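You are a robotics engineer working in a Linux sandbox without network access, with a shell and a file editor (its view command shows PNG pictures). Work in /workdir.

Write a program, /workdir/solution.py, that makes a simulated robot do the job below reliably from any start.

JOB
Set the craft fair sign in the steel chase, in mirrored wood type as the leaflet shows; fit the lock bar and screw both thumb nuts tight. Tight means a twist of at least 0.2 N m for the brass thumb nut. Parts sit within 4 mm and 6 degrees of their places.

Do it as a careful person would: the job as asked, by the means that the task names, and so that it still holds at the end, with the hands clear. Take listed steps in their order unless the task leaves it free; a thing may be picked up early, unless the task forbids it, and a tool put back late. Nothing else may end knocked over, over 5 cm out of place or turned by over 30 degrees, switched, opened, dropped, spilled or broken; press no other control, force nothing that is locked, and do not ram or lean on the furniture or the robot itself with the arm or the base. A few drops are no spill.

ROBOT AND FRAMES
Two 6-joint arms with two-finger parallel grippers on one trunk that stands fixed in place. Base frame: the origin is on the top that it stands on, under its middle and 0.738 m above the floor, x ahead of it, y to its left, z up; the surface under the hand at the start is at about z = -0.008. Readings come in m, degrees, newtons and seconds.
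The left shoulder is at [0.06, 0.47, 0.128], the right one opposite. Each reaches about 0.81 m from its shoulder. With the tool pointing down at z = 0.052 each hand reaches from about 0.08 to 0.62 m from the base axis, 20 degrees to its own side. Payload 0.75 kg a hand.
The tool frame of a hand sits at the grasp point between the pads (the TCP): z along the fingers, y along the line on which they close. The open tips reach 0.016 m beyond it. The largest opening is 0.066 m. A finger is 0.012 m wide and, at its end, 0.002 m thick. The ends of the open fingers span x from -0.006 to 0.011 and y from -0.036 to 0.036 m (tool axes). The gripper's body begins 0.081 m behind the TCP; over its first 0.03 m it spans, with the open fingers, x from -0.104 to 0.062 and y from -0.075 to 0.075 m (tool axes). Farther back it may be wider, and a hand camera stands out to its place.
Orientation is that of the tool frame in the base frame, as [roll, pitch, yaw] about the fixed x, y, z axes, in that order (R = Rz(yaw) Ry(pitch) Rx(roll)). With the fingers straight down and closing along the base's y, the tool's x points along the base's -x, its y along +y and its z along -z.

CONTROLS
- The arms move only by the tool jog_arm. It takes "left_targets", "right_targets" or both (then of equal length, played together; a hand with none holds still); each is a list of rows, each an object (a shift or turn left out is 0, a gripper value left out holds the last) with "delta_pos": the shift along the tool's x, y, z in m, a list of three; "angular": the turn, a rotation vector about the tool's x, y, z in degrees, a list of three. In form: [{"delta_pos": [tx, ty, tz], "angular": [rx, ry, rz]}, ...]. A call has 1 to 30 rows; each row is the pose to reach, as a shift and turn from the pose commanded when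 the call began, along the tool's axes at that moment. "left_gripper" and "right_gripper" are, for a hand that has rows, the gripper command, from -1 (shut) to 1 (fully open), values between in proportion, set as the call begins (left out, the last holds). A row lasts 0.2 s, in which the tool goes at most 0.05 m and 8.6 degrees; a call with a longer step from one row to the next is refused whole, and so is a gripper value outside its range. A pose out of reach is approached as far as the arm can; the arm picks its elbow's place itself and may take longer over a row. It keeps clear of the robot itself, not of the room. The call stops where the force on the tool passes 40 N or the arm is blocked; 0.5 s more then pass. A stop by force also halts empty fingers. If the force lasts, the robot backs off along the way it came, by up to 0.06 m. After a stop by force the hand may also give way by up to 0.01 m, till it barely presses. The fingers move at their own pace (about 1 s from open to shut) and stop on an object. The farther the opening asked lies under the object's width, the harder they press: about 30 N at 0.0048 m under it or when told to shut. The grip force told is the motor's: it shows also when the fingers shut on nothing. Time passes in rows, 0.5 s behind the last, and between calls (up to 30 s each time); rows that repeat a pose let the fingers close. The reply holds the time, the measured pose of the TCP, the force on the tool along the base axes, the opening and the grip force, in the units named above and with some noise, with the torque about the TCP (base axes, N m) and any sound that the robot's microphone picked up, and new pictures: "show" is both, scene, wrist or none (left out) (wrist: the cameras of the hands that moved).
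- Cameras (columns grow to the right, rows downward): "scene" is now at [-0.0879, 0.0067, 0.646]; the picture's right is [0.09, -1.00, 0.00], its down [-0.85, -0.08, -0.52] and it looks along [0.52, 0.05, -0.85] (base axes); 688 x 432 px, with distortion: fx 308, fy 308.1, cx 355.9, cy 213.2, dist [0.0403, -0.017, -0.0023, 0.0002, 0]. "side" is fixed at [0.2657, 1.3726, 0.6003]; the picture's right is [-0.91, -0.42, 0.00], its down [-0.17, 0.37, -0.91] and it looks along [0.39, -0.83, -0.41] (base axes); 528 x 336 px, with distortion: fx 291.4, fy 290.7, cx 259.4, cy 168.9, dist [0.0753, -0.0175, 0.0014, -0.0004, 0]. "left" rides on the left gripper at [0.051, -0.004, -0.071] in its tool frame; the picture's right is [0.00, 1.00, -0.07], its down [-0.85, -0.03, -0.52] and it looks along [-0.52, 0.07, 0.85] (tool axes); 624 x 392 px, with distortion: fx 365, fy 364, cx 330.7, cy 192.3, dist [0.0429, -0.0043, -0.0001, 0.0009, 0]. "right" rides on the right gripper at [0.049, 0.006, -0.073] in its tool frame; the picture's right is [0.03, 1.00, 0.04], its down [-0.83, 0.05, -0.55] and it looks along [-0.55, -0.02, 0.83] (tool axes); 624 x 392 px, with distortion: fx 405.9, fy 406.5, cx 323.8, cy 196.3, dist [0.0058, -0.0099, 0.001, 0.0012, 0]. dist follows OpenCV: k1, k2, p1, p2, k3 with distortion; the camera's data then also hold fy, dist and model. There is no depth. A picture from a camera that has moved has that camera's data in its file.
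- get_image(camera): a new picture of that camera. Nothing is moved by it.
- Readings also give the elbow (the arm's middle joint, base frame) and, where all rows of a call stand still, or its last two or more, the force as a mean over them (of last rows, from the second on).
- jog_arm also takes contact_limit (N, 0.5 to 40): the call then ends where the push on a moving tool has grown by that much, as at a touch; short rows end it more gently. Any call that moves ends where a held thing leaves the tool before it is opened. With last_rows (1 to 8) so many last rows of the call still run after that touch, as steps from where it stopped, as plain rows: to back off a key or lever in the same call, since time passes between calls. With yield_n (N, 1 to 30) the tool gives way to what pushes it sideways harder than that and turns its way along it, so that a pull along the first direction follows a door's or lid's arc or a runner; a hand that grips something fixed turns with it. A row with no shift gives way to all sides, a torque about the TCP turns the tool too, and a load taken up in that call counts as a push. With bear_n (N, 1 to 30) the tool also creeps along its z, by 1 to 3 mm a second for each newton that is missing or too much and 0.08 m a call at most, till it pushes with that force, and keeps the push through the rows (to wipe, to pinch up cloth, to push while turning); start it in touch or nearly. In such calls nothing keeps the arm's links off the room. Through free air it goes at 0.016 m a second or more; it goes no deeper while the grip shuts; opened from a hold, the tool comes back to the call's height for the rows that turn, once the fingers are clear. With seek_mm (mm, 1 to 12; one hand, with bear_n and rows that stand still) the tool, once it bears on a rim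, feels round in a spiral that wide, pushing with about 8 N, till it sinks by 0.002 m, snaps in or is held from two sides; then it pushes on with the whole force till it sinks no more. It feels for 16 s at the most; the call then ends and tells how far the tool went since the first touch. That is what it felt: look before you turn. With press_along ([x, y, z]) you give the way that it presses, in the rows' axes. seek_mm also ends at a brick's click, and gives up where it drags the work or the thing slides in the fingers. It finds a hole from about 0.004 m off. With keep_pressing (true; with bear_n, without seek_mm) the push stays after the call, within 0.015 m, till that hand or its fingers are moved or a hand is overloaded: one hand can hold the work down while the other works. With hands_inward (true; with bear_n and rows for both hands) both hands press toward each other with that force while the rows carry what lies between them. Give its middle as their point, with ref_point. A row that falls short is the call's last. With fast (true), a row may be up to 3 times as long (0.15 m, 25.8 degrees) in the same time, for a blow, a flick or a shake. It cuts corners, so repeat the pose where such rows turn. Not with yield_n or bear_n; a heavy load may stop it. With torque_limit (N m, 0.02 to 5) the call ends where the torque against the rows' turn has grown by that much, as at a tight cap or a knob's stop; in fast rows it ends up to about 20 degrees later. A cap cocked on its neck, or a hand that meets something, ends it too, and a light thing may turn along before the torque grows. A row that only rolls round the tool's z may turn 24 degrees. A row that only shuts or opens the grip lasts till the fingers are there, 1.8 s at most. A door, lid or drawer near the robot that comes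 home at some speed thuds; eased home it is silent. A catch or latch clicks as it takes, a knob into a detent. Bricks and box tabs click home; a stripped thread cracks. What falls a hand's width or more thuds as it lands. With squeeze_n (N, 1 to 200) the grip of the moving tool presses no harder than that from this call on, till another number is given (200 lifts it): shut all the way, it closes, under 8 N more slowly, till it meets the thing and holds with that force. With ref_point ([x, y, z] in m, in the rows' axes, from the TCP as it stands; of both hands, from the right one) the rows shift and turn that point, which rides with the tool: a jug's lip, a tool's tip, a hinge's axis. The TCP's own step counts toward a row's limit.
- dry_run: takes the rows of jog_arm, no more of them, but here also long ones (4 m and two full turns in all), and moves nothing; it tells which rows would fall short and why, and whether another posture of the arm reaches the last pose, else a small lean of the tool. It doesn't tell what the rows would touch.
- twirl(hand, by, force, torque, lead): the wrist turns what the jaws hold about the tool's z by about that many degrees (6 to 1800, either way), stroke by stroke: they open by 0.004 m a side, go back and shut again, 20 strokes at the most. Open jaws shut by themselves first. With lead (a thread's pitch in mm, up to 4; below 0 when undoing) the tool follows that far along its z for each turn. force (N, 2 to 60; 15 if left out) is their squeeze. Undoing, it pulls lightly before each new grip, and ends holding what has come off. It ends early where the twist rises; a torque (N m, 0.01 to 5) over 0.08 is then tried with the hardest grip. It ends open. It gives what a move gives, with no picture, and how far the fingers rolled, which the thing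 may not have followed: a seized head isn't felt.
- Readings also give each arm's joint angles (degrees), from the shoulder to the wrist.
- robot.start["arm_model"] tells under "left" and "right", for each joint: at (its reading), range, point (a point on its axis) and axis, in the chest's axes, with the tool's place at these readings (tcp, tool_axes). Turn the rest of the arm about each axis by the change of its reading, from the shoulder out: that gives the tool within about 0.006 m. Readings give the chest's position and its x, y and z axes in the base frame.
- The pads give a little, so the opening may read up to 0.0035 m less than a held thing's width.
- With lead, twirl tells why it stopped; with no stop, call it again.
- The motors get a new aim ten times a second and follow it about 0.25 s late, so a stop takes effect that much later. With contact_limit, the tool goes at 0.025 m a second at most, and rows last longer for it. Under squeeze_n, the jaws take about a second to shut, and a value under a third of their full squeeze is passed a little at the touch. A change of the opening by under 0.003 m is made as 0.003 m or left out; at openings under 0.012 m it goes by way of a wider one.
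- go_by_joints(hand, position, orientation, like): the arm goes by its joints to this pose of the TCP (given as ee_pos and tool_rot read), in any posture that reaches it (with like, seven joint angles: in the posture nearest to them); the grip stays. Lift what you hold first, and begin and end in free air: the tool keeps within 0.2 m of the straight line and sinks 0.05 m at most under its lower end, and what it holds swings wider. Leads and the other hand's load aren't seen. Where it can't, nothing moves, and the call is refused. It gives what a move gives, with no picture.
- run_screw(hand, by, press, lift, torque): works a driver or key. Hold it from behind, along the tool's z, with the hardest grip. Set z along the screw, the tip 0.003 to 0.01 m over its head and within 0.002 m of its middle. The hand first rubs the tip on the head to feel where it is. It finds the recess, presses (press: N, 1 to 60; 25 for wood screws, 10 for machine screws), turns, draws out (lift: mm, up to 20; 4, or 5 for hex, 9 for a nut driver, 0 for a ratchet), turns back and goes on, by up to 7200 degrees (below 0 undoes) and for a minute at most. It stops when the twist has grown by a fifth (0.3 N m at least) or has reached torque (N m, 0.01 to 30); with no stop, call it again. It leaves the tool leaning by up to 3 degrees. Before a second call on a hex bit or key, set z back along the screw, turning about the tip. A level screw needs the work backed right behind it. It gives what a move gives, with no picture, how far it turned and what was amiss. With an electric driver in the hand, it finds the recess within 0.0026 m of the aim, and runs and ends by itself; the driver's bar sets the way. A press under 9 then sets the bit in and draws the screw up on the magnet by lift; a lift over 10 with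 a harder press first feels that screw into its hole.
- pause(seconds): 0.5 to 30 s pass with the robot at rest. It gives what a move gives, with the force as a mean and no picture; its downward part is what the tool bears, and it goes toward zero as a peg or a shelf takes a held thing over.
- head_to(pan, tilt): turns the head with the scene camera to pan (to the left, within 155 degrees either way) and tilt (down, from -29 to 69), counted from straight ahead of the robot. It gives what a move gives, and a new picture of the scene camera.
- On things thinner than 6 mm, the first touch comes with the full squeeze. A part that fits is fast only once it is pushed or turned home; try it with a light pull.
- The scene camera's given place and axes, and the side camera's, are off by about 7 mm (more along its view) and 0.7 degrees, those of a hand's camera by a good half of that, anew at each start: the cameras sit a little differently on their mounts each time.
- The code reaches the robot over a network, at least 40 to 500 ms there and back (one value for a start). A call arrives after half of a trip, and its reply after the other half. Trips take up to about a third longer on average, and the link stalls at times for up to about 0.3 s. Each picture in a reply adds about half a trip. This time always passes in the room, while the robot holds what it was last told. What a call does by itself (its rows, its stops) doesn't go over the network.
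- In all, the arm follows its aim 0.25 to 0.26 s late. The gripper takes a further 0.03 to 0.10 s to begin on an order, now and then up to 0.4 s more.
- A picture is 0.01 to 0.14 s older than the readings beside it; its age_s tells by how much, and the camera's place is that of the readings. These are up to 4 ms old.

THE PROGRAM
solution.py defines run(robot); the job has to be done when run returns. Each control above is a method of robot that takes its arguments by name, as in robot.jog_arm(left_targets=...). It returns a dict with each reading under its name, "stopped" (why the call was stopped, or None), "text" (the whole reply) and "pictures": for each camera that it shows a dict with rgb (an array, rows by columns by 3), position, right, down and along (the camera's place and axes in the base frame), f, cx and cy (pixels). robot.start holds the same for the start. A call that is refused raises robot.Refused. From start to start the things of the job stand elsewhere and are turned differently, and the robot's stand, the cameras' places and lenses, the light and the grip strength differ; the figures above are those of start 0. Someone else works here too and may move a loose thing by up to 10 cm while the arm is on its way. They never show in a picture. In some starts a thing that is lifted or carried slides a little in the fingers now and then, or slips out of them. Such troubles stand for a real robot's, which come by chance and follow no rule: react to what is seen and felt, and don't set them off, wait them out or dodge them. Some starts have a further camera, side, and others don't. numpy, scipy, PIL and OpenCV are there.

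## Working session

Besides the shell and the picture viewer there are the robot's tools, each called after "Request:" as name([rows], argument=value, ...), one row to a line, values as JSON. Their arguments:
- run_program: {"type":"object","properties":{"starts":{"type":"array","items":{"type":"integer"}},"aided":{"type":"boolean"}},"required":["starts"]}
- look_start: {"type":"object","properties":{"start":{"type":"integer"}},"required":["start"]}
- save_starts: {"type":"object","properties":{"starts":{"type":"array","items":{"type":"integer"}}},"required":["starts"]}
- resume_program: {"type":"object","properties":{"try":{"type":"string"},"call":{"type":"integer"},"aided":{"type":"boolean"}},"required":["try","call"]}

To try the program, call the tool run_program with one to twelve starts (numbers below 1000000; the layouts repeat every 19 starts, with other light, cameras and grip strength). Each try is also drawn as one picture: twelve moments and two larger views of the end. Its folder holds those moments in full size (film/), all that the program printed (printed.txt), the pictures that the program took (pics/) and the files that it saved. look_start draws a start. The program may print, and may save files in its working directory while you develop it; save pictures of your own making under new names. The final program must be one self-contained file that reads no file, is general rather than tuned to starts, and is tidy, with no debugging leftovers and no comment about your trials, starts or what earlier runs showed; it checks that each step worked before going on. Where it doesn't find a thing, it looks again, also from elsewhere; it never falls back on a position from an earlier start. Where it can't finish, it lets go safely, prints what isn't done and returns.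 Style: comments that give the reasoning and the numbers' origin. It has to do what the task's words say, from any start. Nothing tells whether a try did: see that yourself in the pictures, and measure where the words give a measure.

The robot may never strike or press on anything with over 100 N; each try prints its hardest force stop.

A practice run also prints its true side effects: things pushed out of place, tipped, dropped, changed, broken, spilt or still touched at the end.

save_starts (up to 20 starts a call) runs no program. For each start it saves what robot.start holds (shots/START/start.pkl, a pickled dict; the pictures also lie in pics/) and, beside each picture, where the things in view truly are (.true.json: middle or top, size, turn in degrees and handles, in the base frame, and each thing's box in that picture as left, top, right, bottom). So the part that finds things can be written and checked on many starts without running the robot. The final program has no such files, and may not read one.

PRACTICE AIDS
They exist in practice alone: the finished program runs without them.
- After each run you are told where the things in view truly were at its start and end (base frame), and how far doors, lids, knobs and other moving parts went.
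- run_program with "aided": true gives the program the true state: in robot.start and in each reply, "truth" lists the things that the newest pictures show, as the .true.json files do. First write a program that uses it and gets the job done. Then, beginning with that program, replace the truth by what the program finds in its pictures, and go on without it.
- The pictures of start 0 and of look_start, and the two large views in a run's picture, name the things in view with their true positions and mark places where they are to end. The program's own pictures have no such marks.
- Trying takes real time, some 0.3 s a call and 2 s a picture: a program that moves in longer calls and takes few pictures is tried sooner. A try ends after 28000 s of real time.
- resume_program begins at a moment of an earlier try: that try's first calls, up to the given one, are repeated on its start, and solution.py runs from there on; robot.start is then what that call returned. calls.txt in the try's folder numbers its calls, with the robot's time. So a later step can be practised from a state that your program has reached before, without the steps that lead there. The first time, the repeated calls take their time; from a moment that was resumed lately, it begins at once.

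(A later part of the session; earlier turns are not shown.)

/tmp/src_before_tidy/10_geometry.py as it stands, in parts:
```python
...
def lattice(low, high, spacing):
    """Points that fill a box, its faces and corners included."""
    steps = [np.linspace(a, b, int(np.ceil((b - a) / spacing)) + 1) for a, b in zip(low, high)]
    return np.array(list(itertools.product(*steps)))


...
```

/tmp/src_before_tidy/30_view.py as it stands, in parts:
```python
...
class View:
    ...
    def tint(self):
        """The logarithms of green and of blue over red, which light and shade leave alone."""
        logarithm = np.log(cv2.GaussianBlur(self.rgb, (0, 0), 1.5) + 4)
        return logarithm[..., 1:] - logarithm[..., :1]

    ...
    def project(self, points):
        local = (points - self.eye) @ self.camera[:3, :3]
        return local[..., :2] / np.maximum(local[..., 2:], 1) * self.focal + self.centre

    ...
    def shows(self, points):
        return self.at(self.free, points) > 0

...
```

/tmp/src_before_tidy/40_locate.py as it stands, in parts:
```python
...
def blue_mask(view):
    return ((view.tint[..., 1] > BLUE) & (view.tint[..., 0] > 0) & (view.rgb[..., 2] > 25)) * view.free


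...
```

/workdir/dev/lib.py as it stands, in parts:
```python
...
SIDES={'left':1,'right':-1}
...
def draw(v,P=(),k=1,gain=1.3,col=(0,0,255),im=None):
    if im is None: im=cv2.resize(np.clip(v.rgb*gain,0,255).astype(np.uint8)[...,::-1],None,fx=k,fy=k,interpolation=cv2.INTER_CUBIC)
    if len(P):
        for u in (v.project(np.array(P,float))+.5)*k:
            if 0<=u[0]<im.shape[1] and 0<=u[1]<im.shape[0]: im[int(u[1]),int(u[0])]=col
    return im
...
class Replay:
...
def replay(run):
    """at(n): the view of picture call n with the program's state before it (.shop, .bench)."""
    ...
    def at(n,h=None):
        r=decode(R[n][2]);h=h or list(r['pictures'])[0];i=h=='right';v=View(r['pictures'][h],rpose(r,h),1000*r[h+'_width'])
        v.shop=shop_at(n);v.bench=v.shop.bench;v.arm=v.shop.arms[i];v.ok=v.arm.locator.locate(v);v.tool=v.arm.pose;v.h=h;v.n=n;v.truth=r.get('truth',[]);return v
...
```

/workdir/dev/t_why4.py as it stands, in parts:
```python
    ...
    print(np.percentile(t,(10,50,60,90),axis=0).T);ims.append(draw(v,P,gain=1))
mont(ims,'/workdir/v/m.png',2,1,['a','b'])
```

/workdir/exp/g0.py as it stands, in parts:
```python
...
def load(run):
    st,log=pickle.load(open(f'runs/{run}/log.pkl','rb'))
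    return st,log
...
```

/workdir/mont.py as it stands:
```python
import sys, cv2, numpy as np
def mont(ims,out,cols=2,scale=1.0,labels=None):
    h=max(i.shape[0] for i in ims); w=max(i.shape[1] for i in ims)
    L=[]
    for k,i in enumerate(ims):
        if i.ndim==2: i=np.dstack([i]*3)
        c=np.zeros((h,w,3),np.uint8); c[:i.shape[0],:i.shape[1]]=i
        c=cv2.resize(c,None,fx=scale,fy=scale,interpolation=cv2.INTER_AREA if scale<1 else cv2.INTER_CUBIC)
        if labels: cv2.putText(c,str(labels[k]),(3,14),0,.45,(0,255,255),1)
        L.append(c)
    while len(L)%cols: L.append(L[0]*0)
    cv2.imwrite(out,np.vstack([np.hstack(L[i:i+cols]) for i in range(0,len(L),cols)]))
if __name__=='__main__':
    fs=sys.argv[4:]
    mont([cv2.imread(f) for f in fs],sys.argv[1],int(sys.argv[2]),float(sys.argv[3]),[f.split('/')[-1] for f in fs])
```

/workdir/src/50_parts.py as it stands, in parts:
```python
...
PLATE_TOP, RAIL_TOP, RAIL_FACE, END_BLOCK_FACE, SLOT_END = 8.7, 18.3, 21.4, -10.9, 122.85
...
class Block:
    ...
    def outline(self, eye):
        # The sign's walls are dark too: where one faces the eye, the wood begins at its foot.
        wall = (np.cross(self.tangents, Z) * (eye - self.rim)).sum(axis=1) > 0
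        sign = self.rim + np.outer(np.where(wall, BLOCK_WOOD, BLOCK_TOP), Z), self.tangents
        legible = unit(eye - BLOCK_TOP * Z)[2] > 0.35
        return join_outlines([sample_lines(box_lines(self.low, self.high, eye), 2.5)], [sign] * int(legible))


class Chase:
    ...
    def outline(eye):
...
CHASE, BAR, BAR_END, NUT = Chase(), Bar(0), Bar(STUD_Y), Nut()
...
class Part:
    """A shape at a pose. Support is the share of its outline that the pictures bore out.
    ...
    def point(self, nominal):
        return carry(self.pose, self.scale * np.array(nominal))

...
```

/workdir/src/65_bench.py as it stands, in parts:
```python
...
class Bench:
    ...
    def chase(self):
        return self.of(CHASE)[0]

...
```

```bash
cd /workdir && ls runs/034_start1000 runs/028_start101; cat > /tmp/t.py <<'E'
exec(open('/workdir/dev/lib.py').read())
rows=[]
for f in sorted(glob.glob('/workdir/v/sv_*.pkl')):
    V,pose,scale=pickle.load(open(f,'rb'))
    c=Part(CHASE,pose,scale)
    P=c.point(lattice((-30,-160,PLATE_TOP),(-15,160,PLATE_TOP),5)); P=np.vstack([P,c.point(lattice((25,-160,RAIL_TOP),(35,160,RAIL_TOP),5))])
    for h in SIDES:
        W=[v for v in V if v.h==h]
        per=np.array([np.median(v.at(v.tint,P[v.shows(P)]),axis=0) for v in W if v.shows(P).sum()>20])
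        T=np.median(np.vstack([v.at(v.tint,P[v.shows(P)]) for v in W if v.shows(P).any()]),axis=0)
        tints=np.vstack([v.tint[::6,::6].reshape(-1,2) for v in W])
        tints=tints[np.argsort(tints.sum(axis=1))]
        n=len(tints)
        E=[tints[int(a*n):int(b*n)].mean(axis=0) for a,b in((.75,.85),(.8,.9),(.85,.95),(.9,.98))]
        share=np.mean([blue_mask(v).mean() for v in W])
        print(f[14:-4],h[0],T,per.std(axis=0),*E,'%.2f'%share)
        rows.append([T,*E])
rows=np.array(rows)
print(rows.mean(0));print(rows.std(0));print((rows-rows[:,:1]).std(0));print(abs(rows-rows[:,:1]-(rows-rows[:,:1]).mean(0)).max(0))
pickle.dump(rows,open('/tmp/rows.pkl','wb'))
E
python3 /tmp/t.py
```

```text
runs/028_start101:
calls.txt
film
film.png
last.pkl
notes.txt
pics
printed.txt
rec.pkl
solution.py

runs/034_start1000:
calls.txt
film
film.png
pics
printed.txt
solution.py
036_start1001 l [-0.05 -0.05] [0.01 0.01] [0.23 0.54] [0.25 0.57] [0.26 0.59] [0.27 0.61] 0.29
036_start1001 r [0.06 0.14] [0.01 0.01] [0.37 0.71] [0.38 0.73] [0.39 0.74] [0.4  0.76] 0.34
036_start1007 l [0.05 0.12] [0.   0.01] [0.28 0.63] [0.3  0.65] [0.31 0.68] [0.32 0.72] 0.31
036_start1007 r [0.02 0.06] [0.   0.01] [0.29 0.61] [0.3  0.63] [0.31 0.64] [0.32 0.66] 0.36
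036_start1012 l [-0.01 -0.02] [0.   0.02] [0.31 0.52] [0.32 0.56] [0.34 0.59] [0.36 0.63] 0.29
036_start1012 r [0.04 0.05] [0.   0.01] [0.37 0.63] [0.38 0.65] [0.39 0.67] [0.4  0.69] 0.33
036_start1017 l [-0.05 -0.07] [0.01 0.03] [0.29 0.57] [0.3 0.6] [0.32 0.63] [0.34 0.66] 0.32
036_start1017 r [-0.1  -0.09] [0. 0.] [0.2  0.51] [0.22 0.54] [0.23 0.55] [0.24 0.57] 0.30
038_start1013 l [-0.01  0.06] [0.   0.01] [0.3  0.59] [0.31 0.61] [0.32 0.64] [0.34 0.67] 0.30
038_start1013 r [0.04 0.1 ] [0. 0.] [0.34 0.65] [0.36 0.67] [0.37 0.69] [0.39 0.72] 0.35
038_start1014 l [-0.02  0.03] [0.01 0.01] [0.25 0.51] [0.27 0.55] [0.29 0.59] [0.31 0.62] 0.26
038_start1014 r [0.06 0.21] [0.01 0.01] [0.4  0.75] [0.42 0.78] [0.44 0.81] [0.46 0.84] 0.31
038_start1015 l [-0.04 -0.02] [0.01 0.02] [0.27 0.6 ] [0.3  0.64] [0.32 0.67] [0.33 0.71] 0.28
038_start1015 r [0.02 0.09] [0.01 0.02] [0.29 0.6 ] [0.3  0.63] [0.31 0.65] [0.33 0.68] 0.32
038_start1016 l [0.11 0.12] [0.01 0.01] [0.4  0.66] [0.42 0.7 ] [0.44 0.74] [0.46 0.78] 0.31
038_start1016 r [-0.    0.07] [0.   0.01] [0.33 0.7 ] [0.34 0.72] [0.36 0.75] [0.37 0.78] 0.34
038_start1018 l [0.06 0.04] [0.01 0.03] [0.31 0.5 ] [0.33 0.53] [0.35 0.56] [0.36 0.58] 0.27
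038_start1018 r [0.05 0.01] [0.   0.01] [0.33 0.53] [0.35 0.55] [0.36 0.58] [0.38 0.61] 0.32
038_start1019 l [-0.03 -0.06] [0.01 0.01] [0.29 0.51] [0.3  0.53] [0.32 0.57] [0.34 0.61] 0.33
038_start1019 r [0.04 0.13] [0. 0.] [0.37 0.68] [0.39 0.71] [0.41 0.73] [0.42 0.77] 0.33
038_start1020 l [-0.05 -0.09] [0.01 0.02] [0.27 0.44] [0.29 0.46] [0.31 0.49] [0.33 0.52] 0.31
038_start1020 r [ 0.04 -0.01] [0. 0.] [0.32 0.45] [0.33 0.47] [0.35 0.49] [0.36 0.52] 0.32
038_start1021 l [0.06 0.08] [0.01 0.01] [0.37 0.63] [0.38 0.65] [0.4  0.69] [0.41 0.72] 0.35
038_start1021 r [0.05 0.08] [0. 0.] [0.33 0.58] [0.35 0.61] [0.37 0.64] [0.38 0.65] 0.25
038_start1022 l [0.02 0.03] [0.01 0.03] [0.36 0.68] [0.37 0.7 ] [0.39 0.72] [0.4  0.73] 0.34
038_start1022 r [-0.05  0.05] [0. 0.] [0.19 0.54] [0.29 0.7 ] [0.33 0.74] [0.35 0.77] 0.20
038_start1023 l [ 0.07 -0.09] [0.01 0.02] [0.29 0.4 ] [0.3  0.42] [0.31 0.44] [0.32 0.46] 0.32
038_start1023 r [-0.11 -0.12] [0.01 0.  ] [0.14 0.38] [0.15 0.41] [0.17 0.43] [0.18 0.45] 0.26
038_start1024 l [0.03 0.07] [0.   0.01] [0.39 0.67] [0.41 0.7 ] [0.43 0.74] [0.45 0.79] 0.30
038_start1024 r [0.02 0.11] [0.01 0.02] [0.4  0.71] [0.42 0.74] [0.45 0.78] [0.48 0.83] 0.29
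038_start1025 l [ 0.01 -0.  ] [0.01 0.03] [0.29 0.48] [0.32 0.52] [0.34 0.54] [0.35 0.57] 0.28
038_start1025 r [-0.06 -0.15] [0.   0.02] [0.24 0.33] [0.25 0.35] [0.26 0.36] [0.27 0.39] 0.31
039_start38000 l [ 0.01 -0.07] [0.01 0.02] [0.3  0.48] [0.32 0.51] [0.33 0.54] [0.35 0.57] 0.30
039_start38000 r [-0.23 -0.2 ] [0. 0.] [0.07 0.37] [0.08 0.39] [0.09 0.4 ] [0.1  0.43] 0.32
039_start38001 l [ 0.02 -0.05] [0.01 0.02] [0.29 0.48] [0.31 0.51] [0.32 0.54] [0.34 0.56] 0.30
039_start38001 r [-0.1 -0.1] [0.01 0.01] [0.2  0.49] [0.22 0.51] [0.23 0.53] [0.25 0.55] 0.30
039_start38002 l [0.05 0.07] [0.   0.02] [0.37 0.68] [0.39 0.71] [0.4  0.74] [0.42 0.77] 0.32
039_start38002 r [0.09 0.09] [0.   0.02] [0.39 0.63] [0.41 0.66] [0.42 0.69] [0.44 0.71] 0.34
039_start38003 l [-0.03 -0.07] [0.01 0.02] [0.3 0.5] [0.32 0.52] [0.33 0.55] [0.35 0.57] 0.29
039_start38003 r [0.04 0.07] [0.   0.01] [0.37 0.64] [0.38 0.65] [0.4  0.67] [0.41 0.69] 0.34
039_start38004 l [-0.06  0.02] [0.01 0.02] [0.26 0.65] [0.27 0.67] [0.28 0.69] [0.3  0.72] 0.34
039_start38004 r [-0.02 -0.05] [0.   0.01] [0.28 0.55] [0.29 0.57] [0.3  0.59] [0.31 0.6 ] 0.33
039_start38005 l [0.06 0.03] [0.   0.02] [0.37 0.56] [0.39 0.6 ] [0.41 0.63] [0.42 0.67] 0.29
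039_start38005 r [0.   0.06] [0.   0.01] [0.29 0.6 ] [0.31 0.62] [0.32 0.64] [0.33 0.67] 0.30
039_start38006 l [-0.03  0.07] [0.   0.01] [0.25 0.56] [0.26 0.58] [0.28 0.62] [0.3  0.65] 0.31
039_start38006 r [-0.02  0.07] [0.   0.01] [0.27 0.62] [0.28 0.65] [0.3  0.68] [0.31 0.7 ] 0.31
039_start38007 l [0.03 0.08] [0.01 0.02] [0.33 0.62] [0.35 0.64] [0.37 0.68] [0.39 0.71] 0.34
039_start38007 r [-0.04  0.04] [0.   0.01] [0.23 0.55] [0.24 0.57] [0.25 0.58] [0.26 0.6 ] 0.29
039_start38010 l [0.05 0.11] [0.01 0.02] [0.37 0.73] [0.39 0.76] [0.41 0.79] [0.43 0.82] 0.37
039_start38010 r [0.06 0.01] [0. 0.] [0.38 0.57] [0.39 0.6 ] [0.41 0.62] [0.42 0.64] 0.30
039_start38012 l [0.   0.02] [0.   0.01] [0.35 0.58] [0.38 0.61] [0.4  0.65] [0.42 0.68] 0.30
039_start38012 r [ 0.01 -0.07] [0.   0.01] [0.42 0.59] [0.44 0.62] [0.47 0.66] [0.5  0.71] 0.29
039_start38015 l [-0.   -0.03] [0.01 0.03] [0.36 0.57] [0.38 0.61] [0.41 0.66] [0.43 0.7 ] 0.31
039_start38015 r [0.04 0.08] [0.01 0.01] [0.3  0.54] [0.34 0.6 ] [0.36 0.64] [0.38 0.66] 0.23
039_start38016 l [0.02 0.04] [0.   0.02] [0.32 0.59] [0.34 0.61] [0.35 0.63] [0.36 0.66] 0.31
039_start38016 r [-0.08 -0.08] [0. 0.] [0.18 0.38] [0.2  0.41] [0.21 0.43] [0.22 0.45] 0.29
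[[0.   0.02]
 [0.3  0.57]
 [0.32 0.6 ]
 [0.34 0.62]
 [0.35 0.65]]
[[0.06 0.08]
 [0.07 0.09]
 [0.07 0.1 ]
 [0.07 0.1 ]
 [0.07 0.1 ]]
[[0.   0.  ]
 [0.04 0.05]
 [0.04 0.05]
 [0.04 0.05]
 [0.04 0.06]]
[[0.   0.  ]
 [0.11 0.11]
 [0.12 0.11]
 [0.13 0.13]
 [0.14 0.15]]
```

```bash
cd /workdir && grep -H " low " runs/0{28,36,38,39}_*/notes.txt | tr -d '[]' | awk '{n++; if($5>4.6) print} END{print n}'; cat dev/rec.py; cat build.sh; cat src/00*
```

```text
runs/036_start1017/notes.txt:210   low -2.4  -3.03  7.88
runs/038_start1015/notes.txt:181   low -2.95 -3.02  8.05
runs/038_start1015/notes.txt:244   low -3.11 -0.59  5.75
runs/038_start1019/notes.txt:87   low -3.2  -5.04  6.66
runs/039_start38000/notes.txt:67   low -2.43 -5.2   9.19
runs/039_start38000/notes.txt:84   low -2.09 -5.21  8.65
runs/039_start38000/notes.txt:101   low -2.59 -5.48  8.98
runs/039_start38000/notes.txt:118   low -2.53 -5.79  8.65
runs/039_start38000/notes.txt:136   low -3.1  -5.3   9.13
runs/039_start38000/notes.txt:153   low -3.28 -5.85  8.63
runs/039_start38000/notes.txt:170   low -4.2  -5.84  8.28
runs/039_start38000/notes.txt:187   low -2.78 -5.66  9.18
runs/039_start38000/notes.txt:208   low -3.18 -6.29  8.45
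runs/039_start38000/notes.txt:225   low -3.37 -5.75  8.63
runs/039_start38000/notes.txt:243   low -3.37 -5.74  8.77
runs/039_start38000/notes.txt:260   low -2.94 -5.47  9.02
runs/039_start38000/notes.txt:278   low -2.7  -4.96  9.18
runs/039_start38000/notes.txt:295   low -3.44 -5.18  8.77
runs/039_start38000/notes.txt:312   low -3.84 -4.62  8.99
runs/039_start38000/notes.txt:331   low -2.78 -5.46  8.69
runs/039_start38000/notes.txt:348   low -2.92 -5.7   8.9 
runs/039_start38000/notes.txt:365   low -2.4  -5.42  9.17
runs/039_start38000/notes.txt:382   low -2.61 -5.9   8.84
runs/039_start38000/notes.txt:399   low -2.88 -5.84  8.74
runs/039_start38000/notes.txt:416   low -2.84 -5.86  8.66
runs/039_start38000/notes.txt:433   low -2.23 -6.29  8.17
runs/039_start38000/notes.txt:453   low -1.95 -6.59  8.6 
runs/039_start38000/notes.txt:470   low -2.27 -7.03  8.57
runs/039_start38000/notes.txt:487   low -2.54 -6.4   8.52
runs/039_start38000/notes.txt:504   low -2.32 -6.74  8.15
runs/039_start38000/notes.txt:521   low -2.13 -6.65  8.64
runs/039_start38000/notes.txt:538   low -2.53 -6.93  8.39
runs/039_start38000/notes.txt:555   low -2.26 -6.55  8.41
runs/039_start38000/notes.txt:572   low -2.27 -6.56  8.4 
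runs/039_start38000/notes.txt:589   low -1.89 -5.93  8.46
runs/039_start38000/notes.txt:606   low -1.77 -6.35  8.67
runs/039_start38000/notes.txt:623   low -1.74 -6.45  8.39
runs/039_start38000/notes.txt:640   low -1.65 -6.21  8.47
runs/039_start38000/notes.txt:657   low -1.87 -6.11  8.05
runs/039_start38000/notes.txt:674   low -1.99 -5.62  8.85
runs/039_start38000/notes.txt:691   low -1.82 -6.67  8.43
runs/039_start38000/notes.txt:708   low -1.55 -5.79  8.44
runs/039_start38000/notes.txt:725   low -2.13 -5.78  8.63
runs/039_start38000/notes.txt:742   low -2.35 -5.93  8.64
runs/039_start38000/notes.txt:759   low -2.36 -6.78  8.22
runs/039_start38000/notes.txt:776   low -2.42 -5.89  8.87
runs/039_start38000/notes.txt:793   low -1.92 -5.65  9.25
runs/039_start38000/notes.txt:810   low -1.71 -5.76  8.75
runs/039_start38000/notes.txt:827   low -2.53 -6.24  8.82
runs/039_start38000/notes.txt:844   low -1.81 -5.36  8.96
runs/039_start38000/notes.txt:861   low -2.42 -6.46  8.62
runs/039_start38000/notes.txt:878   low -2.48 -6.15  9.  
runs/039_start38000/notes.txt:895   low -2.2  -5.58  8.53
runs/039_start38000/notes.txt:912   low -2.41 -5.75  8.76
runs/039_start38000/notes.txt:929   low -2.38 -5.51  8.98
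runs/039_start38000/notes.txt:946   low -2.88 -6.22  8.47
runs/039_start38000/notes.txt:964   low -2.73 -5.92  8.89
runs/039_start38000/notes.txt:981   low -2.83 -5.56  8.82
runs/039_start38000/notes.txt:998   low -2.54 -5.46  9.29
runs/039_start38000/notes.txt:1015   low -2.73 -5.25  8.91
runs/039_start38000/notes.txt:1032   low -3.37 -5.75  8.79
runs/039_start38000/notes.txt:1049   low -2.63 -5.92  8.94
465
# ---- development only: records every call for offline replay
import pickle as _pickle, traceback as _traceback, time as _time
np.set_printoptions(precision=2,suppress=True,linewidth=200)
_SHOP=[];_init=Shop.__init__
def _i2(s,r): _init(s,r);_SHOP[:]=[s]
Shop.__init__=_i2
def snapshot(shop):
    return ([(getattr(p.shape,'sign',p.shape.name),p.pose.copy(),p.scale,p.support) for p in shop.bench.parts],
            [(a.locator.state.copy(),copy.copy(a.locator.covariance),a.locator.mount,a.locator.last_reading) for a in shop.arms],
            [(a.command,a.in_step,a in shop.parked) for a in shop.arms])
class Recorder:
    def __init__(s,robot):
        s.robot=robot;s.start=robot.start;s.Refused=robot.Refused;s.f=open('rec.pkl','wb');s.n=0;s.put('start',{},robot.start)
    def put(s,name,kw,r):
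        if isinstance(r,dict):
            r=dict(r);r['pictures']={k:{**p,'rgb':cv2.imencode('.png',p['rgb'])[1]} for k,p in (r.get('pictures') or {}).items() if k in('left','right')}
            r['snap']=snapshot(_SHOP[0]) if _SHOP else None
        _pickle.dump((name,kw,r),s.f);s.f.flush()
    def __getattr__(s,name):
        def f(**kw):
            s.n+=1
            if s.n>globals().get('CALL_LIMIT',1100): raise _Enough
            try: r=getattr(s.robot,name)(**kw)
            except s.robot.Refused as e: s.put(name,kw,str(e));note('REFUSED',name,str(e)[:200]);raise
            s.put(name,kw,r);s.t=r.get('time',0)
            extra=[l for l in r['text'].split('\n') if not l.startswith(('time','left_','right_','chest','head pan','left joints','right joints','picture','image','stops so far'))]
            if r.get('stopped') or extra: note('  >',name,' / '.join(extra)[:600] or r['stopped'])
            return r
        return f
class _Enough(BaseException): pass
_REC=[];_LOG=[]
def note(*a):
    _LOG[0].write(f'{_REC[0].n} '+' '.join('%.2f'%x if isinstance(x,float) else str(x) for x in a)+'\n');_LOG[0].flush()
def six(d): return np.round(np.r_[d[:3],d[3:6]/DEGREE],2)
def recorded(main):
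    def run(robot):
        _REC[:]=[Recorder(robot)];_LOG[:]=[open('notes.txt','w')];t=_time.time()
        try: main(_REC[0])
        except _Enough: print('call limit')
        except Exception: note(_traceback.format_exc());raise
        finally:
            if _SHOP: _pickle.dump(snapshot(_SHOP[0]),open('last.pkl','wb'))
            note('end: sim',_REC[0].__dict__.get('t'),'real',_time.time()-t,'cpu',_time.process_time())
    return run
def restore(shop,snap,cmds=None):
    b=shop.bench
    for k,pose,sc,su in snap[0]:
        b.parts.append(Part({'chase':CHASE,'lock bar':BAR,'thumb nut':NUT,**BLOCKS}[k],pose.copy(),sc,su))
    for a,l in zip(shop.arms,snap[1]): a.locator.state,a.locator.covariance,a.locator.mount,a.locator.last_reading=copy.deepcopy(l);a.locator.calibrated=True
    for a,(c,i,p) in zip(shop.arms,cmds or snap[2]):
        a.command,a.in_step=c,i
        if p: shop.parked.add(a)
run=recorded(run)
#!/bin/bash
# build.sh [extra files]: joins src/*.py (and development files) into solution.py; without extras, lines ending in #DEV are dropped
cd /workdir
python3 - "$@" <<'PY'
import glob,sys
parts=[open(f).read().strip('\n') for f in sorted(glob.glob('src/*.py'))+sys.argv[1:]]
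t='\n\n\n'.join(parts)+'\n'
if len(sys.argv)==1: t=''.join(l for l in t.splitlines(True) if not l.rstrip().endswith('#DEV'))
open('solution.py','w').write(t)
PY
python3 -c "import ast;ast.parse(open('/workdir/solution.py').read())" && wc -l solution.py
"""Sets the craft fair sign: ten blocks of wood type, the lock bar and two thumb nuts.

The arms' readings are off by millimetres and degrees, the line of type has 3 mm of play and the
bar 0.3 mm. So all is measured with the hands' cameras against the grid printed on the work board:
each picture tells where the hand truly is, and outlines fitted to the pictures tell where the
parts are, on the bench and in the fingers.

Lengths are in mm and poses are 4 x 4 matrices. Unless told otherwise they are in the board's
frame: origin in the middle of its top, x away from the robot, y to the left, z up.
"""

import contextlib
import copy
import functools
import itertools
from dataclasses import dataclass, replace

import cv2
import numpy as np
from scipy.ndimage import gaussian_filter1d
from scipy.spatial.transform import Rotation
```

```bash
cd /workdir && cat src/80* src/85*
```

```text
# ------------------------------------------------------------------------------------------------
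# Fitting the lock bar
# ------------------------------------------------------------------------------------------------

# Each hand takes the bar at one hole, so that its camera sees that hole and the chase round its
# stud. The fingertips are this high up the bar.
BAR_GRIP = 4
# Between the bar and the end blocks there is no room for a finger. So the bar is let go this high
# over the plate, with the studs right through it, and slides down the rest of the way.
BAR_DROP = RAIL_TOP - PLATE_TOP - BAR_GRIP + 2.5


def bar_seat(bench):
    return Part(BAR, bench.in_chase((STUD_X, 0, PLATE_TOP)), bench.scale)


def bar_end(bar, arm):
    """The bar with its origin at the hole on an arm's side, and y pointing out along it."""
    ends = (bar.pose @ turn(Z, way) @ shift(0, bar.scale * STUD_Y, 0) for way in (0, 180))
    return Part(BAR_END, max(ends, key=lambda end: arm.side * end[1, 3]), bar.scale)


def end_move(bench, arm, end):
    """The best way for a hand to take its end of the bar to its stud, if there is one."""
    seat = bar_end(bar_seat(bench), arm)
    tools = (tool_at(end.point((BAR_GRIP + abs(tilt) / 20) * Z), -end.pose[:3, 0], tilt) for tilt in SMALL_TILTS)
    moves = [Move(arm, end, tool, end.scale * 2 * BAR_HALF[0], seat.pose, bench.chase) for tool in tools]
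    moves = [move for move in moves if move.possible(bench, move.tool, bench.of(BAR))
             and move.possible(bench, move.there((BAR_DROP + 1) * Z), bench.of(BAR))]
    return min(moves, key=lambda move: move.cost, default=None)


def bar_moves(bench, arms, bar):
    """A move for each hand, if the bar lies flat and about along the chase, and both can get at it."""
    if bar.lean > 8 or abs(bar.pose[:3, 1] @ bench.chase.pose[:3, 1]) < np.cos(25 * DEGREE):
        return None
    moves = [end_move(bench, arm, bar_end(bar, arm)) for arm in arms]
    return moves if all(moves) else None


def bar_fitted(bench):
    return any(norm(bar.middle - bar_seat(bench).middle) < 2 for bar in bench.of(BAR))


def approach_bar(shop, moves):
    """Brings both hands over the bar and gives their moves from a close look; None if it is gone."""
    # From their parking places the hands can't cross.
    for arm in shop.arms:
        shop.park(arm)
    for move in moves:
        shop.move(move.arm, move.viewpoint(shop.bench), FULL_OPENING)
    closer = []
    for move in moves:
        view = move.arm.look()
        end = seen_again(move.part, view)
        note('  end', end and six(gap(move.part.pose, end.pose)), end and end.support)  #DEV
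        closer.append(end and end_move(shop.bench, move.arm, levelled(end, view)))
    return closer if all(closer) else None


def thread_bar(shop, moves):
    """Carries the gripped bar over the studs and lowers it onto them; False if that fails."""
    rig, rise = shop.rig, shop.bench.scale * (STUD_TOP - PLATE_TOP)
    if not (rig.glide({move.arm: [above(move.tool), move.there((rise + 20) * Z)] for move in moves})
            and all(check_grip(shop, move) for move in moves) and slip_on(shop, moves, rise, 5)):
        return False
    rig.glide({move.arm: [move.there(BAR_DROP * Z)] for move in moves}, 2)
    note('  down', *[m.error for m in moves])  #DEV
    return all(move.error[2] < BAR_DROP + 4 for move in moves)


def press_end(shop, arm):
    """Presses the bar down 22 mm inside a stud; True if it is there and lies on the plate.

    A picture tells by the colour whether it is there, and the shut fingers feel its height.
    """
    end = bar_end(bar_seat(shop.bench), arm)
    tool = tool_at(end.point((-2, -22, BAR_TOP)), -end.pose[:3, 0], 0)
    shop.travel(arm, above(tool), FULL_OPENING)
    view = arm.look()
    top, across = end.point(lattice((-7, -20, BAR_TOP), (7, 12, BAR_TOP), 3)), shop.bench.chase.pose[:3, 0]
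    wood, steel = (np.median(view.at(view.tint, points)[:, 1]) for points in (top, top + 24 * across))
    note('  bar colour', float(wood), float(steel), view.shows(top).mean())  #DEV
    # Even in glare, blue over red is lower on the bar than on the end block beside it by some 0.6.
    if wood > steel - 0.2:
        return False
    shop.rig.grip([arm], 0)
    # In stages, so as not to lean on a bar that lies on top of the studs.
    for aim in (15, 6, -3):
        arm.glide(moved(tool, aim * Z), pace=3)
        if (height := gap(tool, arm.pose)[2]) > aim + 6:
            break
    note('  bar felt', aim, height, six(gap(tool, arm.pose))[:2])  #DEV
    arm.glide(above(tool))
    shop.rig.grip([arm], FULL_OPENING)
    return height < 3


def seat_bar(shop):
    """Takes the bar in as fitted if both its ends are found down on the studs; True if they are."""
    bench = shop.bench
    if all(press_end(shop, arm) for arm in shop.arms):
        bench.parts = [part for part in bench.parts if part.shape is not BAR] + [bar_seat(bench)]
    return bar_fitted(bench)


def fit_bar(shop):
    """Takes the next step toward having the bar on the studs."""
    bench = shop.bench
    if not bench.of(BAR):
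        bench.parts += filter(None, [shop.search(lambda views: find_bar(views, bench.scale), shop.last_spot)])
    bar = best(bench.of(BAR))
    # After a try that seemed to fail it may be on the studs after all.
    if (not bar or norm((bar.middle - bar_seat(bench).middle)[:2]) < 15) and seat_bar(shop):
        return
    if not bar:
        raise Stuck("the lock bar was not found")

    def both_hands(on, part):
        return bar_moves(on, shop.arms, part)

    if not (moves := both_hands(bench, bar)):
        if move := approach(shop, bar, lambda: staging_move(shop, bar, bar_seat(bench).middle, both_hands)):
            stage(shop, move)
        return
    moves = approach_bar(shop, moves)
    bench.strike(bar)
    if moves and take(shop, *moves) and thread_bar(shop, moves):
        let_go(shop, *moves)
        seat_bar(shop)
# ------------------------------------------------------------------------------------------------
# Screwing on the thumb nuts
# ------------------------------------------------------------------------------------------------

# The fingertips are this high up the nut, which is knurled from 4 mm up.
NUT_GRIP = 5
# The nut drops this far over the stud before its thread takes. From there it has some seven turns
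# to go, of a mm each.
THREAD_START = 4.2
# In fingers that slip round the nut, the opening rises and falls by a mm every so many degrees.
RIDGE = 30
# Degrees of a stroke that runs the nut down (the hand rolls from -175 to 175) and of a tightening pull.
STROKE, PULL = 300, 45
# The twist is read from the wrist's motor, with some 0.05 N m of friction and 0.03 of noise in it.
# So for the 0.2 N m asked for, a nut is turned to this reading if the fingers hold that much.
FIRM = 0.42


def nut_tool(nut, yaw):
    """The tool on a nut. The nut has to be on the tool's axis, about which it will turn."""
    return shift(*nut.pose[:3, 3]) @ shift(0, 0, NUT_GRIP + TIP) @ turn(Z, yaw) @ TOOL_DOWN


def nut_move(bench, arms, nut, side):
    """The best way to take a nut straight onto a stud, if there is one."""
    if nut.lean > 8:
        return None
    # Over the stud the camera is to be on the inner side, from where it sees the end of the chase.
    inward = -side * bench.chase.pose[:3, 1]
    upright, moves = aligned(nut.pose, nut.pose[:3, 2], Z)[:3, :3], []
    for arm, yaw in itertools.product(arms, range(0, 360, 20)):
        axes = spin(Z * (np.arctan2(inward[1], inward[0]) + (180 - yaw) * DEGREE)) @ upright
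        target = frame(axes, bench.stud_top(side) - THREAD_START * Z)
        moves.append(Move(arm, nut, nut_tool(nut, yaw), nut.scale * NUT_WIDTH, target, bench.chase))
    moves.sort(key=lambda move: move.cost)
    return next((move for move in moves
                 if move.possible(bench, move.tool) and move.possible(bench, move.there())), None)


def put_nut_on(shop, side):
    """Takes the next step toward having a nut on a stud."""
    bench, top = shop.bench, shop.bench.stud_top(side)

    def loose(_views=()):
        return [nut for nut in bench.of(NUT) if not bench.sits_on(nut, -side)]

    if not shop.search(loose, shop.last_spot):
        raise Stuck("a thumb nut was not found")
    if bench.nut_on(side):
        return
    nearer = min(loose(), key=lambda nut: norm(nut.middle - top) - norm(nut.middle - bench.stud_top(-side)))
    nut = look_closer(shop, nearer)
    move = nut and fetch(shop, nut, top, lambda on, part: nut_move(on, shop.arms, part, side))
    if move and bring(shop, move) and slip_on(shop, [move], THREAD_START, THREAD_START):
        release(shop, move)


def roll(arm, degrees, step, **options):
    """Rolls the hand by up to step degrees a row; False if it is stopped."""
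    count = int(abs(degrees) / step) + 1
    return arm.rig.jog({arm: [arm.command @ turn(Z, degrees * (row + 1) / count) for row in range(count)]}, **options)


def pull_tight(move):
    """Turns the gripped nut about its own axis till it is firm or the fingers slip, by PULL at most.

    Slipping pads ride up on the knurl's ridges, which parts the fingers, and then roll off the nut.
    They hold best just before that, and a fifth more if the turn is slow. Gives the greatest twist
    that was read and the degrees turned.
    """
    arm = move.arm
    # Half of the arm's sag bears on the nut with some 6 N, so that the chase doesn't turn along.
    arm.rig.jog({arm: [nudge(arm.command, gap(arm.command, arm.reading) / 2)]})
    axis = shift(*carry(inverse(move.tool), move.part.middle))
    start, narrowest, most = (arm.pose @ axis)[:2, 3], arm.opening, 0
    for degrees in range(3, PULL + 1, 3):
        turned = arm.rig.jog({arm: [arm.command @ axis @ turn(Z, row / 10) @ inverse(axis) for row in range(1, 31)]})
        most, narrowest = max(most, arm.rig.reply[f"{arm.name}_moment"][2]), min(narrowest, arm.opening)
        note('  twist', arm.rig.reply[f"{arm.name}_moment"][2], 'lag', 0.152 * abs(arm.linkage.joints(arm.command)[5] - arm.joints[5]), (arm.pose @ axis)[:2, 3] - start, arm.opening)  #DEV
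        slips = arm.opening > narrowest + 0.45 or norm((arm.pose @ axis)[:2, 3] - start) > 2
        if not turned or most >= FIRM or slips:
            break
    return most, degrees


def pulled_tight(twists):
    """Whether pulls with these twists will do. Each draws the nut some 3 degrees on, so a weak grip makes more."""
    return any(len(twists) >= pulls and max(twists) >= twist for pulls, twist in ((1, FIRM), (4, 0.33), (8, 0.28)))


def screw_down(shop, side, twists):
    """Runs the nut on a stud down, stroke by stroke, and tightens it. Each pull adds to the twists."""
    rig, bench, nut = shop.rig, shop.bench, shop.bench.nut_on(side)
    arm = min(shop.arms, key=lambda arm: arm.stretch(nut.middle))
    wound_back = STROKE / 2 + arm.linkage.sense * arm.joints_for(nut_tool(nut, 0))[5]
    move = Move(arm, nut, nut_tool(nut, wound_back), nut.scale * NUT_WIDTH)
    shop.travel(arm, above(move.tool), move.opening)

    def nut_seen():
        view = arm.look()
        bench.recheck_chase(view)
        return bench.recheck(nut, view) and bench.sits_on(nut, side)

    if not nut_seen():
        return
    arm.glide(nut_tool(nut, wound_back), pace=4)
    bears, ahead = False, 0
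    for _ in range(20):
        before = copy.copy(nut)
        if not nut_seen():
            # From so close too little of the chase shows. The next look from above decides.
            bench.note(before)
            break
        height = nut.pose[2, 3] - bench.scale * (PLATE_TOP + BAR_TOP)
        note('  nut', nut.pose[:2, 3] - bench.stud_top(side)[:2], height, nut.lean, [t['yaw'] for t in rig.reply.get('truth', []) if 'nut' in t['name']])  #DEV
        bears = bears and height < 2.5
        # The middle of the pads, which hold best there, is not on the axis of the hand.
        move.tool = nut_tool(nut, wound_back - ahead) @ shift(-PAD_MIDDLE, 0, 0) if bears else nut_tool(nut, wound_back)
        rig.settle({arm: move.tool}, 0.8, 2, 3)
        rig.grip([arm], 0)
        if not move.holds:
            break
        if bears:
            twist, degrees = pull_tight(move)
            twists.append(twist)
            if pulled_tight(twists):
                break
            # A nut that turned along lightly needs more strokes. Else the next pull starts half a
            # ridge before the place where the pads slipped.
            bears, ahead = twist > 0.2 or degrees < PULL, (ahead + degrees - RIDGE / 2) % RIDGE
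        else:
            # A light push makes the thread take.
            arm.follow([arm.joints_for(moved(arm.pose, -1.5 * Z))])
            bears = not roll(arm, STROKE, 10.1, torque_limit=0.12)
            note('  stroke', arm.joints[5], rig.reply[f"{arm.name}_moment"][2], rig.reply[f"{arm.name}_ft_force"], six(gap(move.tool, arm.pose))[:3])  #DEV
        rig.grip([arm], move.opening)
        # The push and the thread take the fingertips down to where they could swing into the bar.
        if (sunk := gap(arm.pose, move.tool)[2]) > 1.5:
            arm.follow([arm.joints_for(moved(arm.pose, sunk * Z))])
        if not roll(arm, -STROKE / 2 - arm.linkage.sense * arm.joints[5], 23):
            break
    let_go(shop, move)


def screw_nut(shop, side):
    """Gets a nut onto a stud and tight; False if it won't."""
    twists = []
    for _ in range(12):
        if shop.bench.nut_on(side):
            screw_down(shop, side, twists)
            # The twist may have turned the chase.
            inspect_line(shop)
            if pulled_tight(twists) or len(twists) > 10:
                break
        else:
            put_nut_on(shop, side)
            if shop.held:
                put_away(shop)
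                inspect_line(shop)
    return pulled_tight(twists)
```

```bash
cd /workdir && awk '$1>=198 && $1<=230' runs/036_start1017/notes.txt | cut -c1-150; echo;  awk '$1>=168 && $1<=200' runs/038_start1015/notes.txt | cut -c1-150; echo; awk '$1>=74 && $1<=108' runs/038_start1019/notes.txt | cut -c1-150
cat > /tmp/a.py <<'E'
exec(open('/workdir/dev/lib.py').read())
ims=[];L=[]
for run,n in (('036_start1017',210),('038_start1015',181),('038_start1019',87)):
    at=replay(run)
    k=max(c for c in at.calls if c<n)
    v=at(k); b=v.bench
    P=b.chase.outline(v)[0]
    im=draw(v,k=2)
    for u in (v.project(P)+.5)*2: cv2.circle(im,(int(u[0]),int(u[1])),1,(0,0,255),-1)
    ims.append(im);L.append(run+' '+str(k))
mont(ims,'/workdir/v/m.png',2,0.7,L)
E
python3 /tmp/a.py; python3 dev/jlog.py 036_start1017 208 211; python3 dev/jlog.py 038_start1015 179 182; python3 dev/jlog.py 038_start1019 85 88
```

```text
201   down [-0.02  0.81 -0.85]
202   shut -0.9 [-0.12  0.51 -1.25] 24.3
206   held [ 2.72 -0.37 -1.46  0.85  3.75  0.7 ] 0.80
206   chase [-0.03  0.53  0.07] 0.82 86
210   low [-2.4  -3.03  7.88]
210   PUT AWAY [34.9]
217 search [  34. -126.    0.]
217 move letter A [  38. -105.   12.] 0 left True [-41. -40.   9.] tilt 0 0
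222   down [-0.13  0.4  -0.6 ]
223   shut -0.9 [ 0.06  0.5  -1.7 ] 23.4
226   held [ 0.57 -0.08 -1.53 -0.09  0.06 -0.15] 0.76
226   chase [ 0.26 -0.02 -0.  ] 0.83 122
228   low [-3.34 -3.29  2.49]
229   home [-0.33 -1.53  0.1 ] [-1.2, -2.8, 7.4]

172   down [ 0.72 -0.82  0.99]
173   shut -1.1 [ 0.92 -1.12  0.69] 32.6
177   held [-1.44  0.03  1.84 -0.66  1.06 -0.34] 0.66
177   chase [ 0.28  0.06 -0.  ] 0.75 137
181   low [-2.95 -3.02  8.05]
181   PUT AWAY [34.5]
188 search [  10. -234.    0.]
188 move letter F [   7. -223.   12.] 0 right True [-23. -24.   9.] tilt 10 10
192   down [-0.91 -1.14 -0.13]
194   shut -1.1 [ 0.11  0.63 -0.09] 32.7
197   held [-0.11  1.26 -0.69 -3.09 -0.77 -1.04] 0.74
197   chase [-0.06  0.62  0.01] 0.79 96
199   low [-3.2  -5.27  2.72]
200   home [-0.07  0.46  2.5 ] [1.8, 2.2, 12.9]

76   chase [-0.04  0.25  0.02] 0.78 98
76   placed True [-0.61 -1.16 -0.    0.   -0.   -0.43]
76   off 0 [-0.52 -1.42 -0.    0.45]
76 move letter I [-71. 340.  11.] 0 left True [-25.  68.   9.] tilt 0 0
80   down [-1.36  1.03 -0.76]
82   shut -1.1 [ 0.8  -0.7  -1.04] 31.8
85   held [ 0.13 -1.68 -2.48  4.62  1.44  2.39] 0.86
85   chase [-0.1  -0.19  0.04] 0.81 85
87   low [-3.2  -5.04  6.66]
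87   PUT AWAY [32.800000000000004]
94 search [54. 62.  0.]
94 move letter I [49. 62. 11.] 0 left True [-25.  68.   9.] tilt 0 0
98   down [-0.66  0.4  -0.12]
99   shut -1.1 [-0.74  0.1  -0.62] 31.6
102   held [ 0.09 -0.63 -0.97  3.09 -0.71  1.35] 0.86
102   chase [-0.02 -0.03 -0.01] 0.81 89
104   low [-4.1  -5.15  1.85]
105   home [-0.46 -0.92  1.74] [-3.0, 2.1, 7.2]
108   chase [0.1  0.03 0.03] 0.81 108
108   placed True [-0.36 -0.92  0.    0.    0.    0.6 ]
108   off 1 [-0.94 -0.52  0.    1.25] [-0.41 -0.96  0.    0.59]
108 move letter R [-26.  87.  20.] 0 left True [-25.  87.   9.] tilt 0 0
208 r 1 dc [-0.28 -0.91  0.06  0.63  0.27] dq [ 0.12 -0.01  0.04  0.37  0.32] lead [-0.12  0.01 -0.04  0.23  0.06] dp [-2.9  0.  -0.4]
209 r 1 dc [ 0.12 -0.01  0.04 -0.71 -0.54] dq [-0.02  0.08 -0.47 -0.39  0.13] lead [ 0.02 -0.08  0.47 -0.09 -0.61] dp [1.8 0.2 1.8]
210 r 12 dc [-0.02 -1.27  5.7   0.54 -5.09] dq [-0.03 -0.34  4.77  0.15 -4.72] lead [ 0.03 -1.01  1.4   0.3  -0.98] dp [  0.4   0.5 -21.2]
211 r 8 dc [-0.03  2.76 -9.37 -0.64  8.01] dq [ 0.04  1.14 -7.7  -0.36  6.67] lead [-0.04  0.62 -0.26  0.02  0.35] dp [ 0.7  0.6 28.5]
179 r 1 dc [-0.36  1.97  0.62  0.34 -0.34] dq [-0.27 -0.03  1.54  0.34 -0.92] lead [-0.07  1.17  0.14  0.05 -0.01] dp [ 0.6 -2.1 -7.7]
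180 r 1 dc [ 0.36  0.16 -1.48 -0.34  0.84] dq [ 0.15  0.63 -1.5  -0.35  1.08] lead [ 0.15  0.7   0.15  0.06 -0.24] dp [-0.1  0.5  1.3]
181 r 10 dc [-0.15 -2.36  6.    0.38 -5.43] dq [ 0.04 -0.35  3.98  0.18 -4.14] lead [-0.04 -1.31  2.17  0.26 -1.54] dp [  0.    1.8 -17.1]
182 r 7 dc [ 0.04  2.99 -9.11 -0.26  7.61] dq [-0.01  0.39 -4.81 -0.05  4.9 ] lead [ 0.01  1.29 -2.13  0.05  1.18] dp [-0.7 -1.5 21.1]
85 l 1 dc [-0.46 -0.85  0.39  0.24  0.06] dq [ 0.04  0.01 -0.03 -0.06  0.1 ] lead [-0.04 -0.01  0.03  0.06 -0.1 ] dp [-0.2  0.1  0.1]
86 l 6 dc [-0.37  4.97 -3.26  2.89  2.85] dq [-0.25  3.91 -2.39  2.98  2.28] lead [-0.15  1.09 -0.84 -0.02  0.47] dp [ -5.3  -6.2 -18.1]
87 l 11 dc [ 0.15  1.84  2.92 -0.27 -4.43] dq [-0.05  1.56  1.68  0.01 -3.52] lead [ 0.05  1.38  0.39 -0.29 -0.44] dp [  1.2  -0.6 -20.7]
88 l 8 dc [-0.05 -4.55 -3.91  0.06  6.16] dq [ 0.06 -2.56 -3.03  0.02  5.44] lead [-0.06 -0.62 -0.47 -0.25  0.27] dp [-0.6 -0.5 35.2]
```

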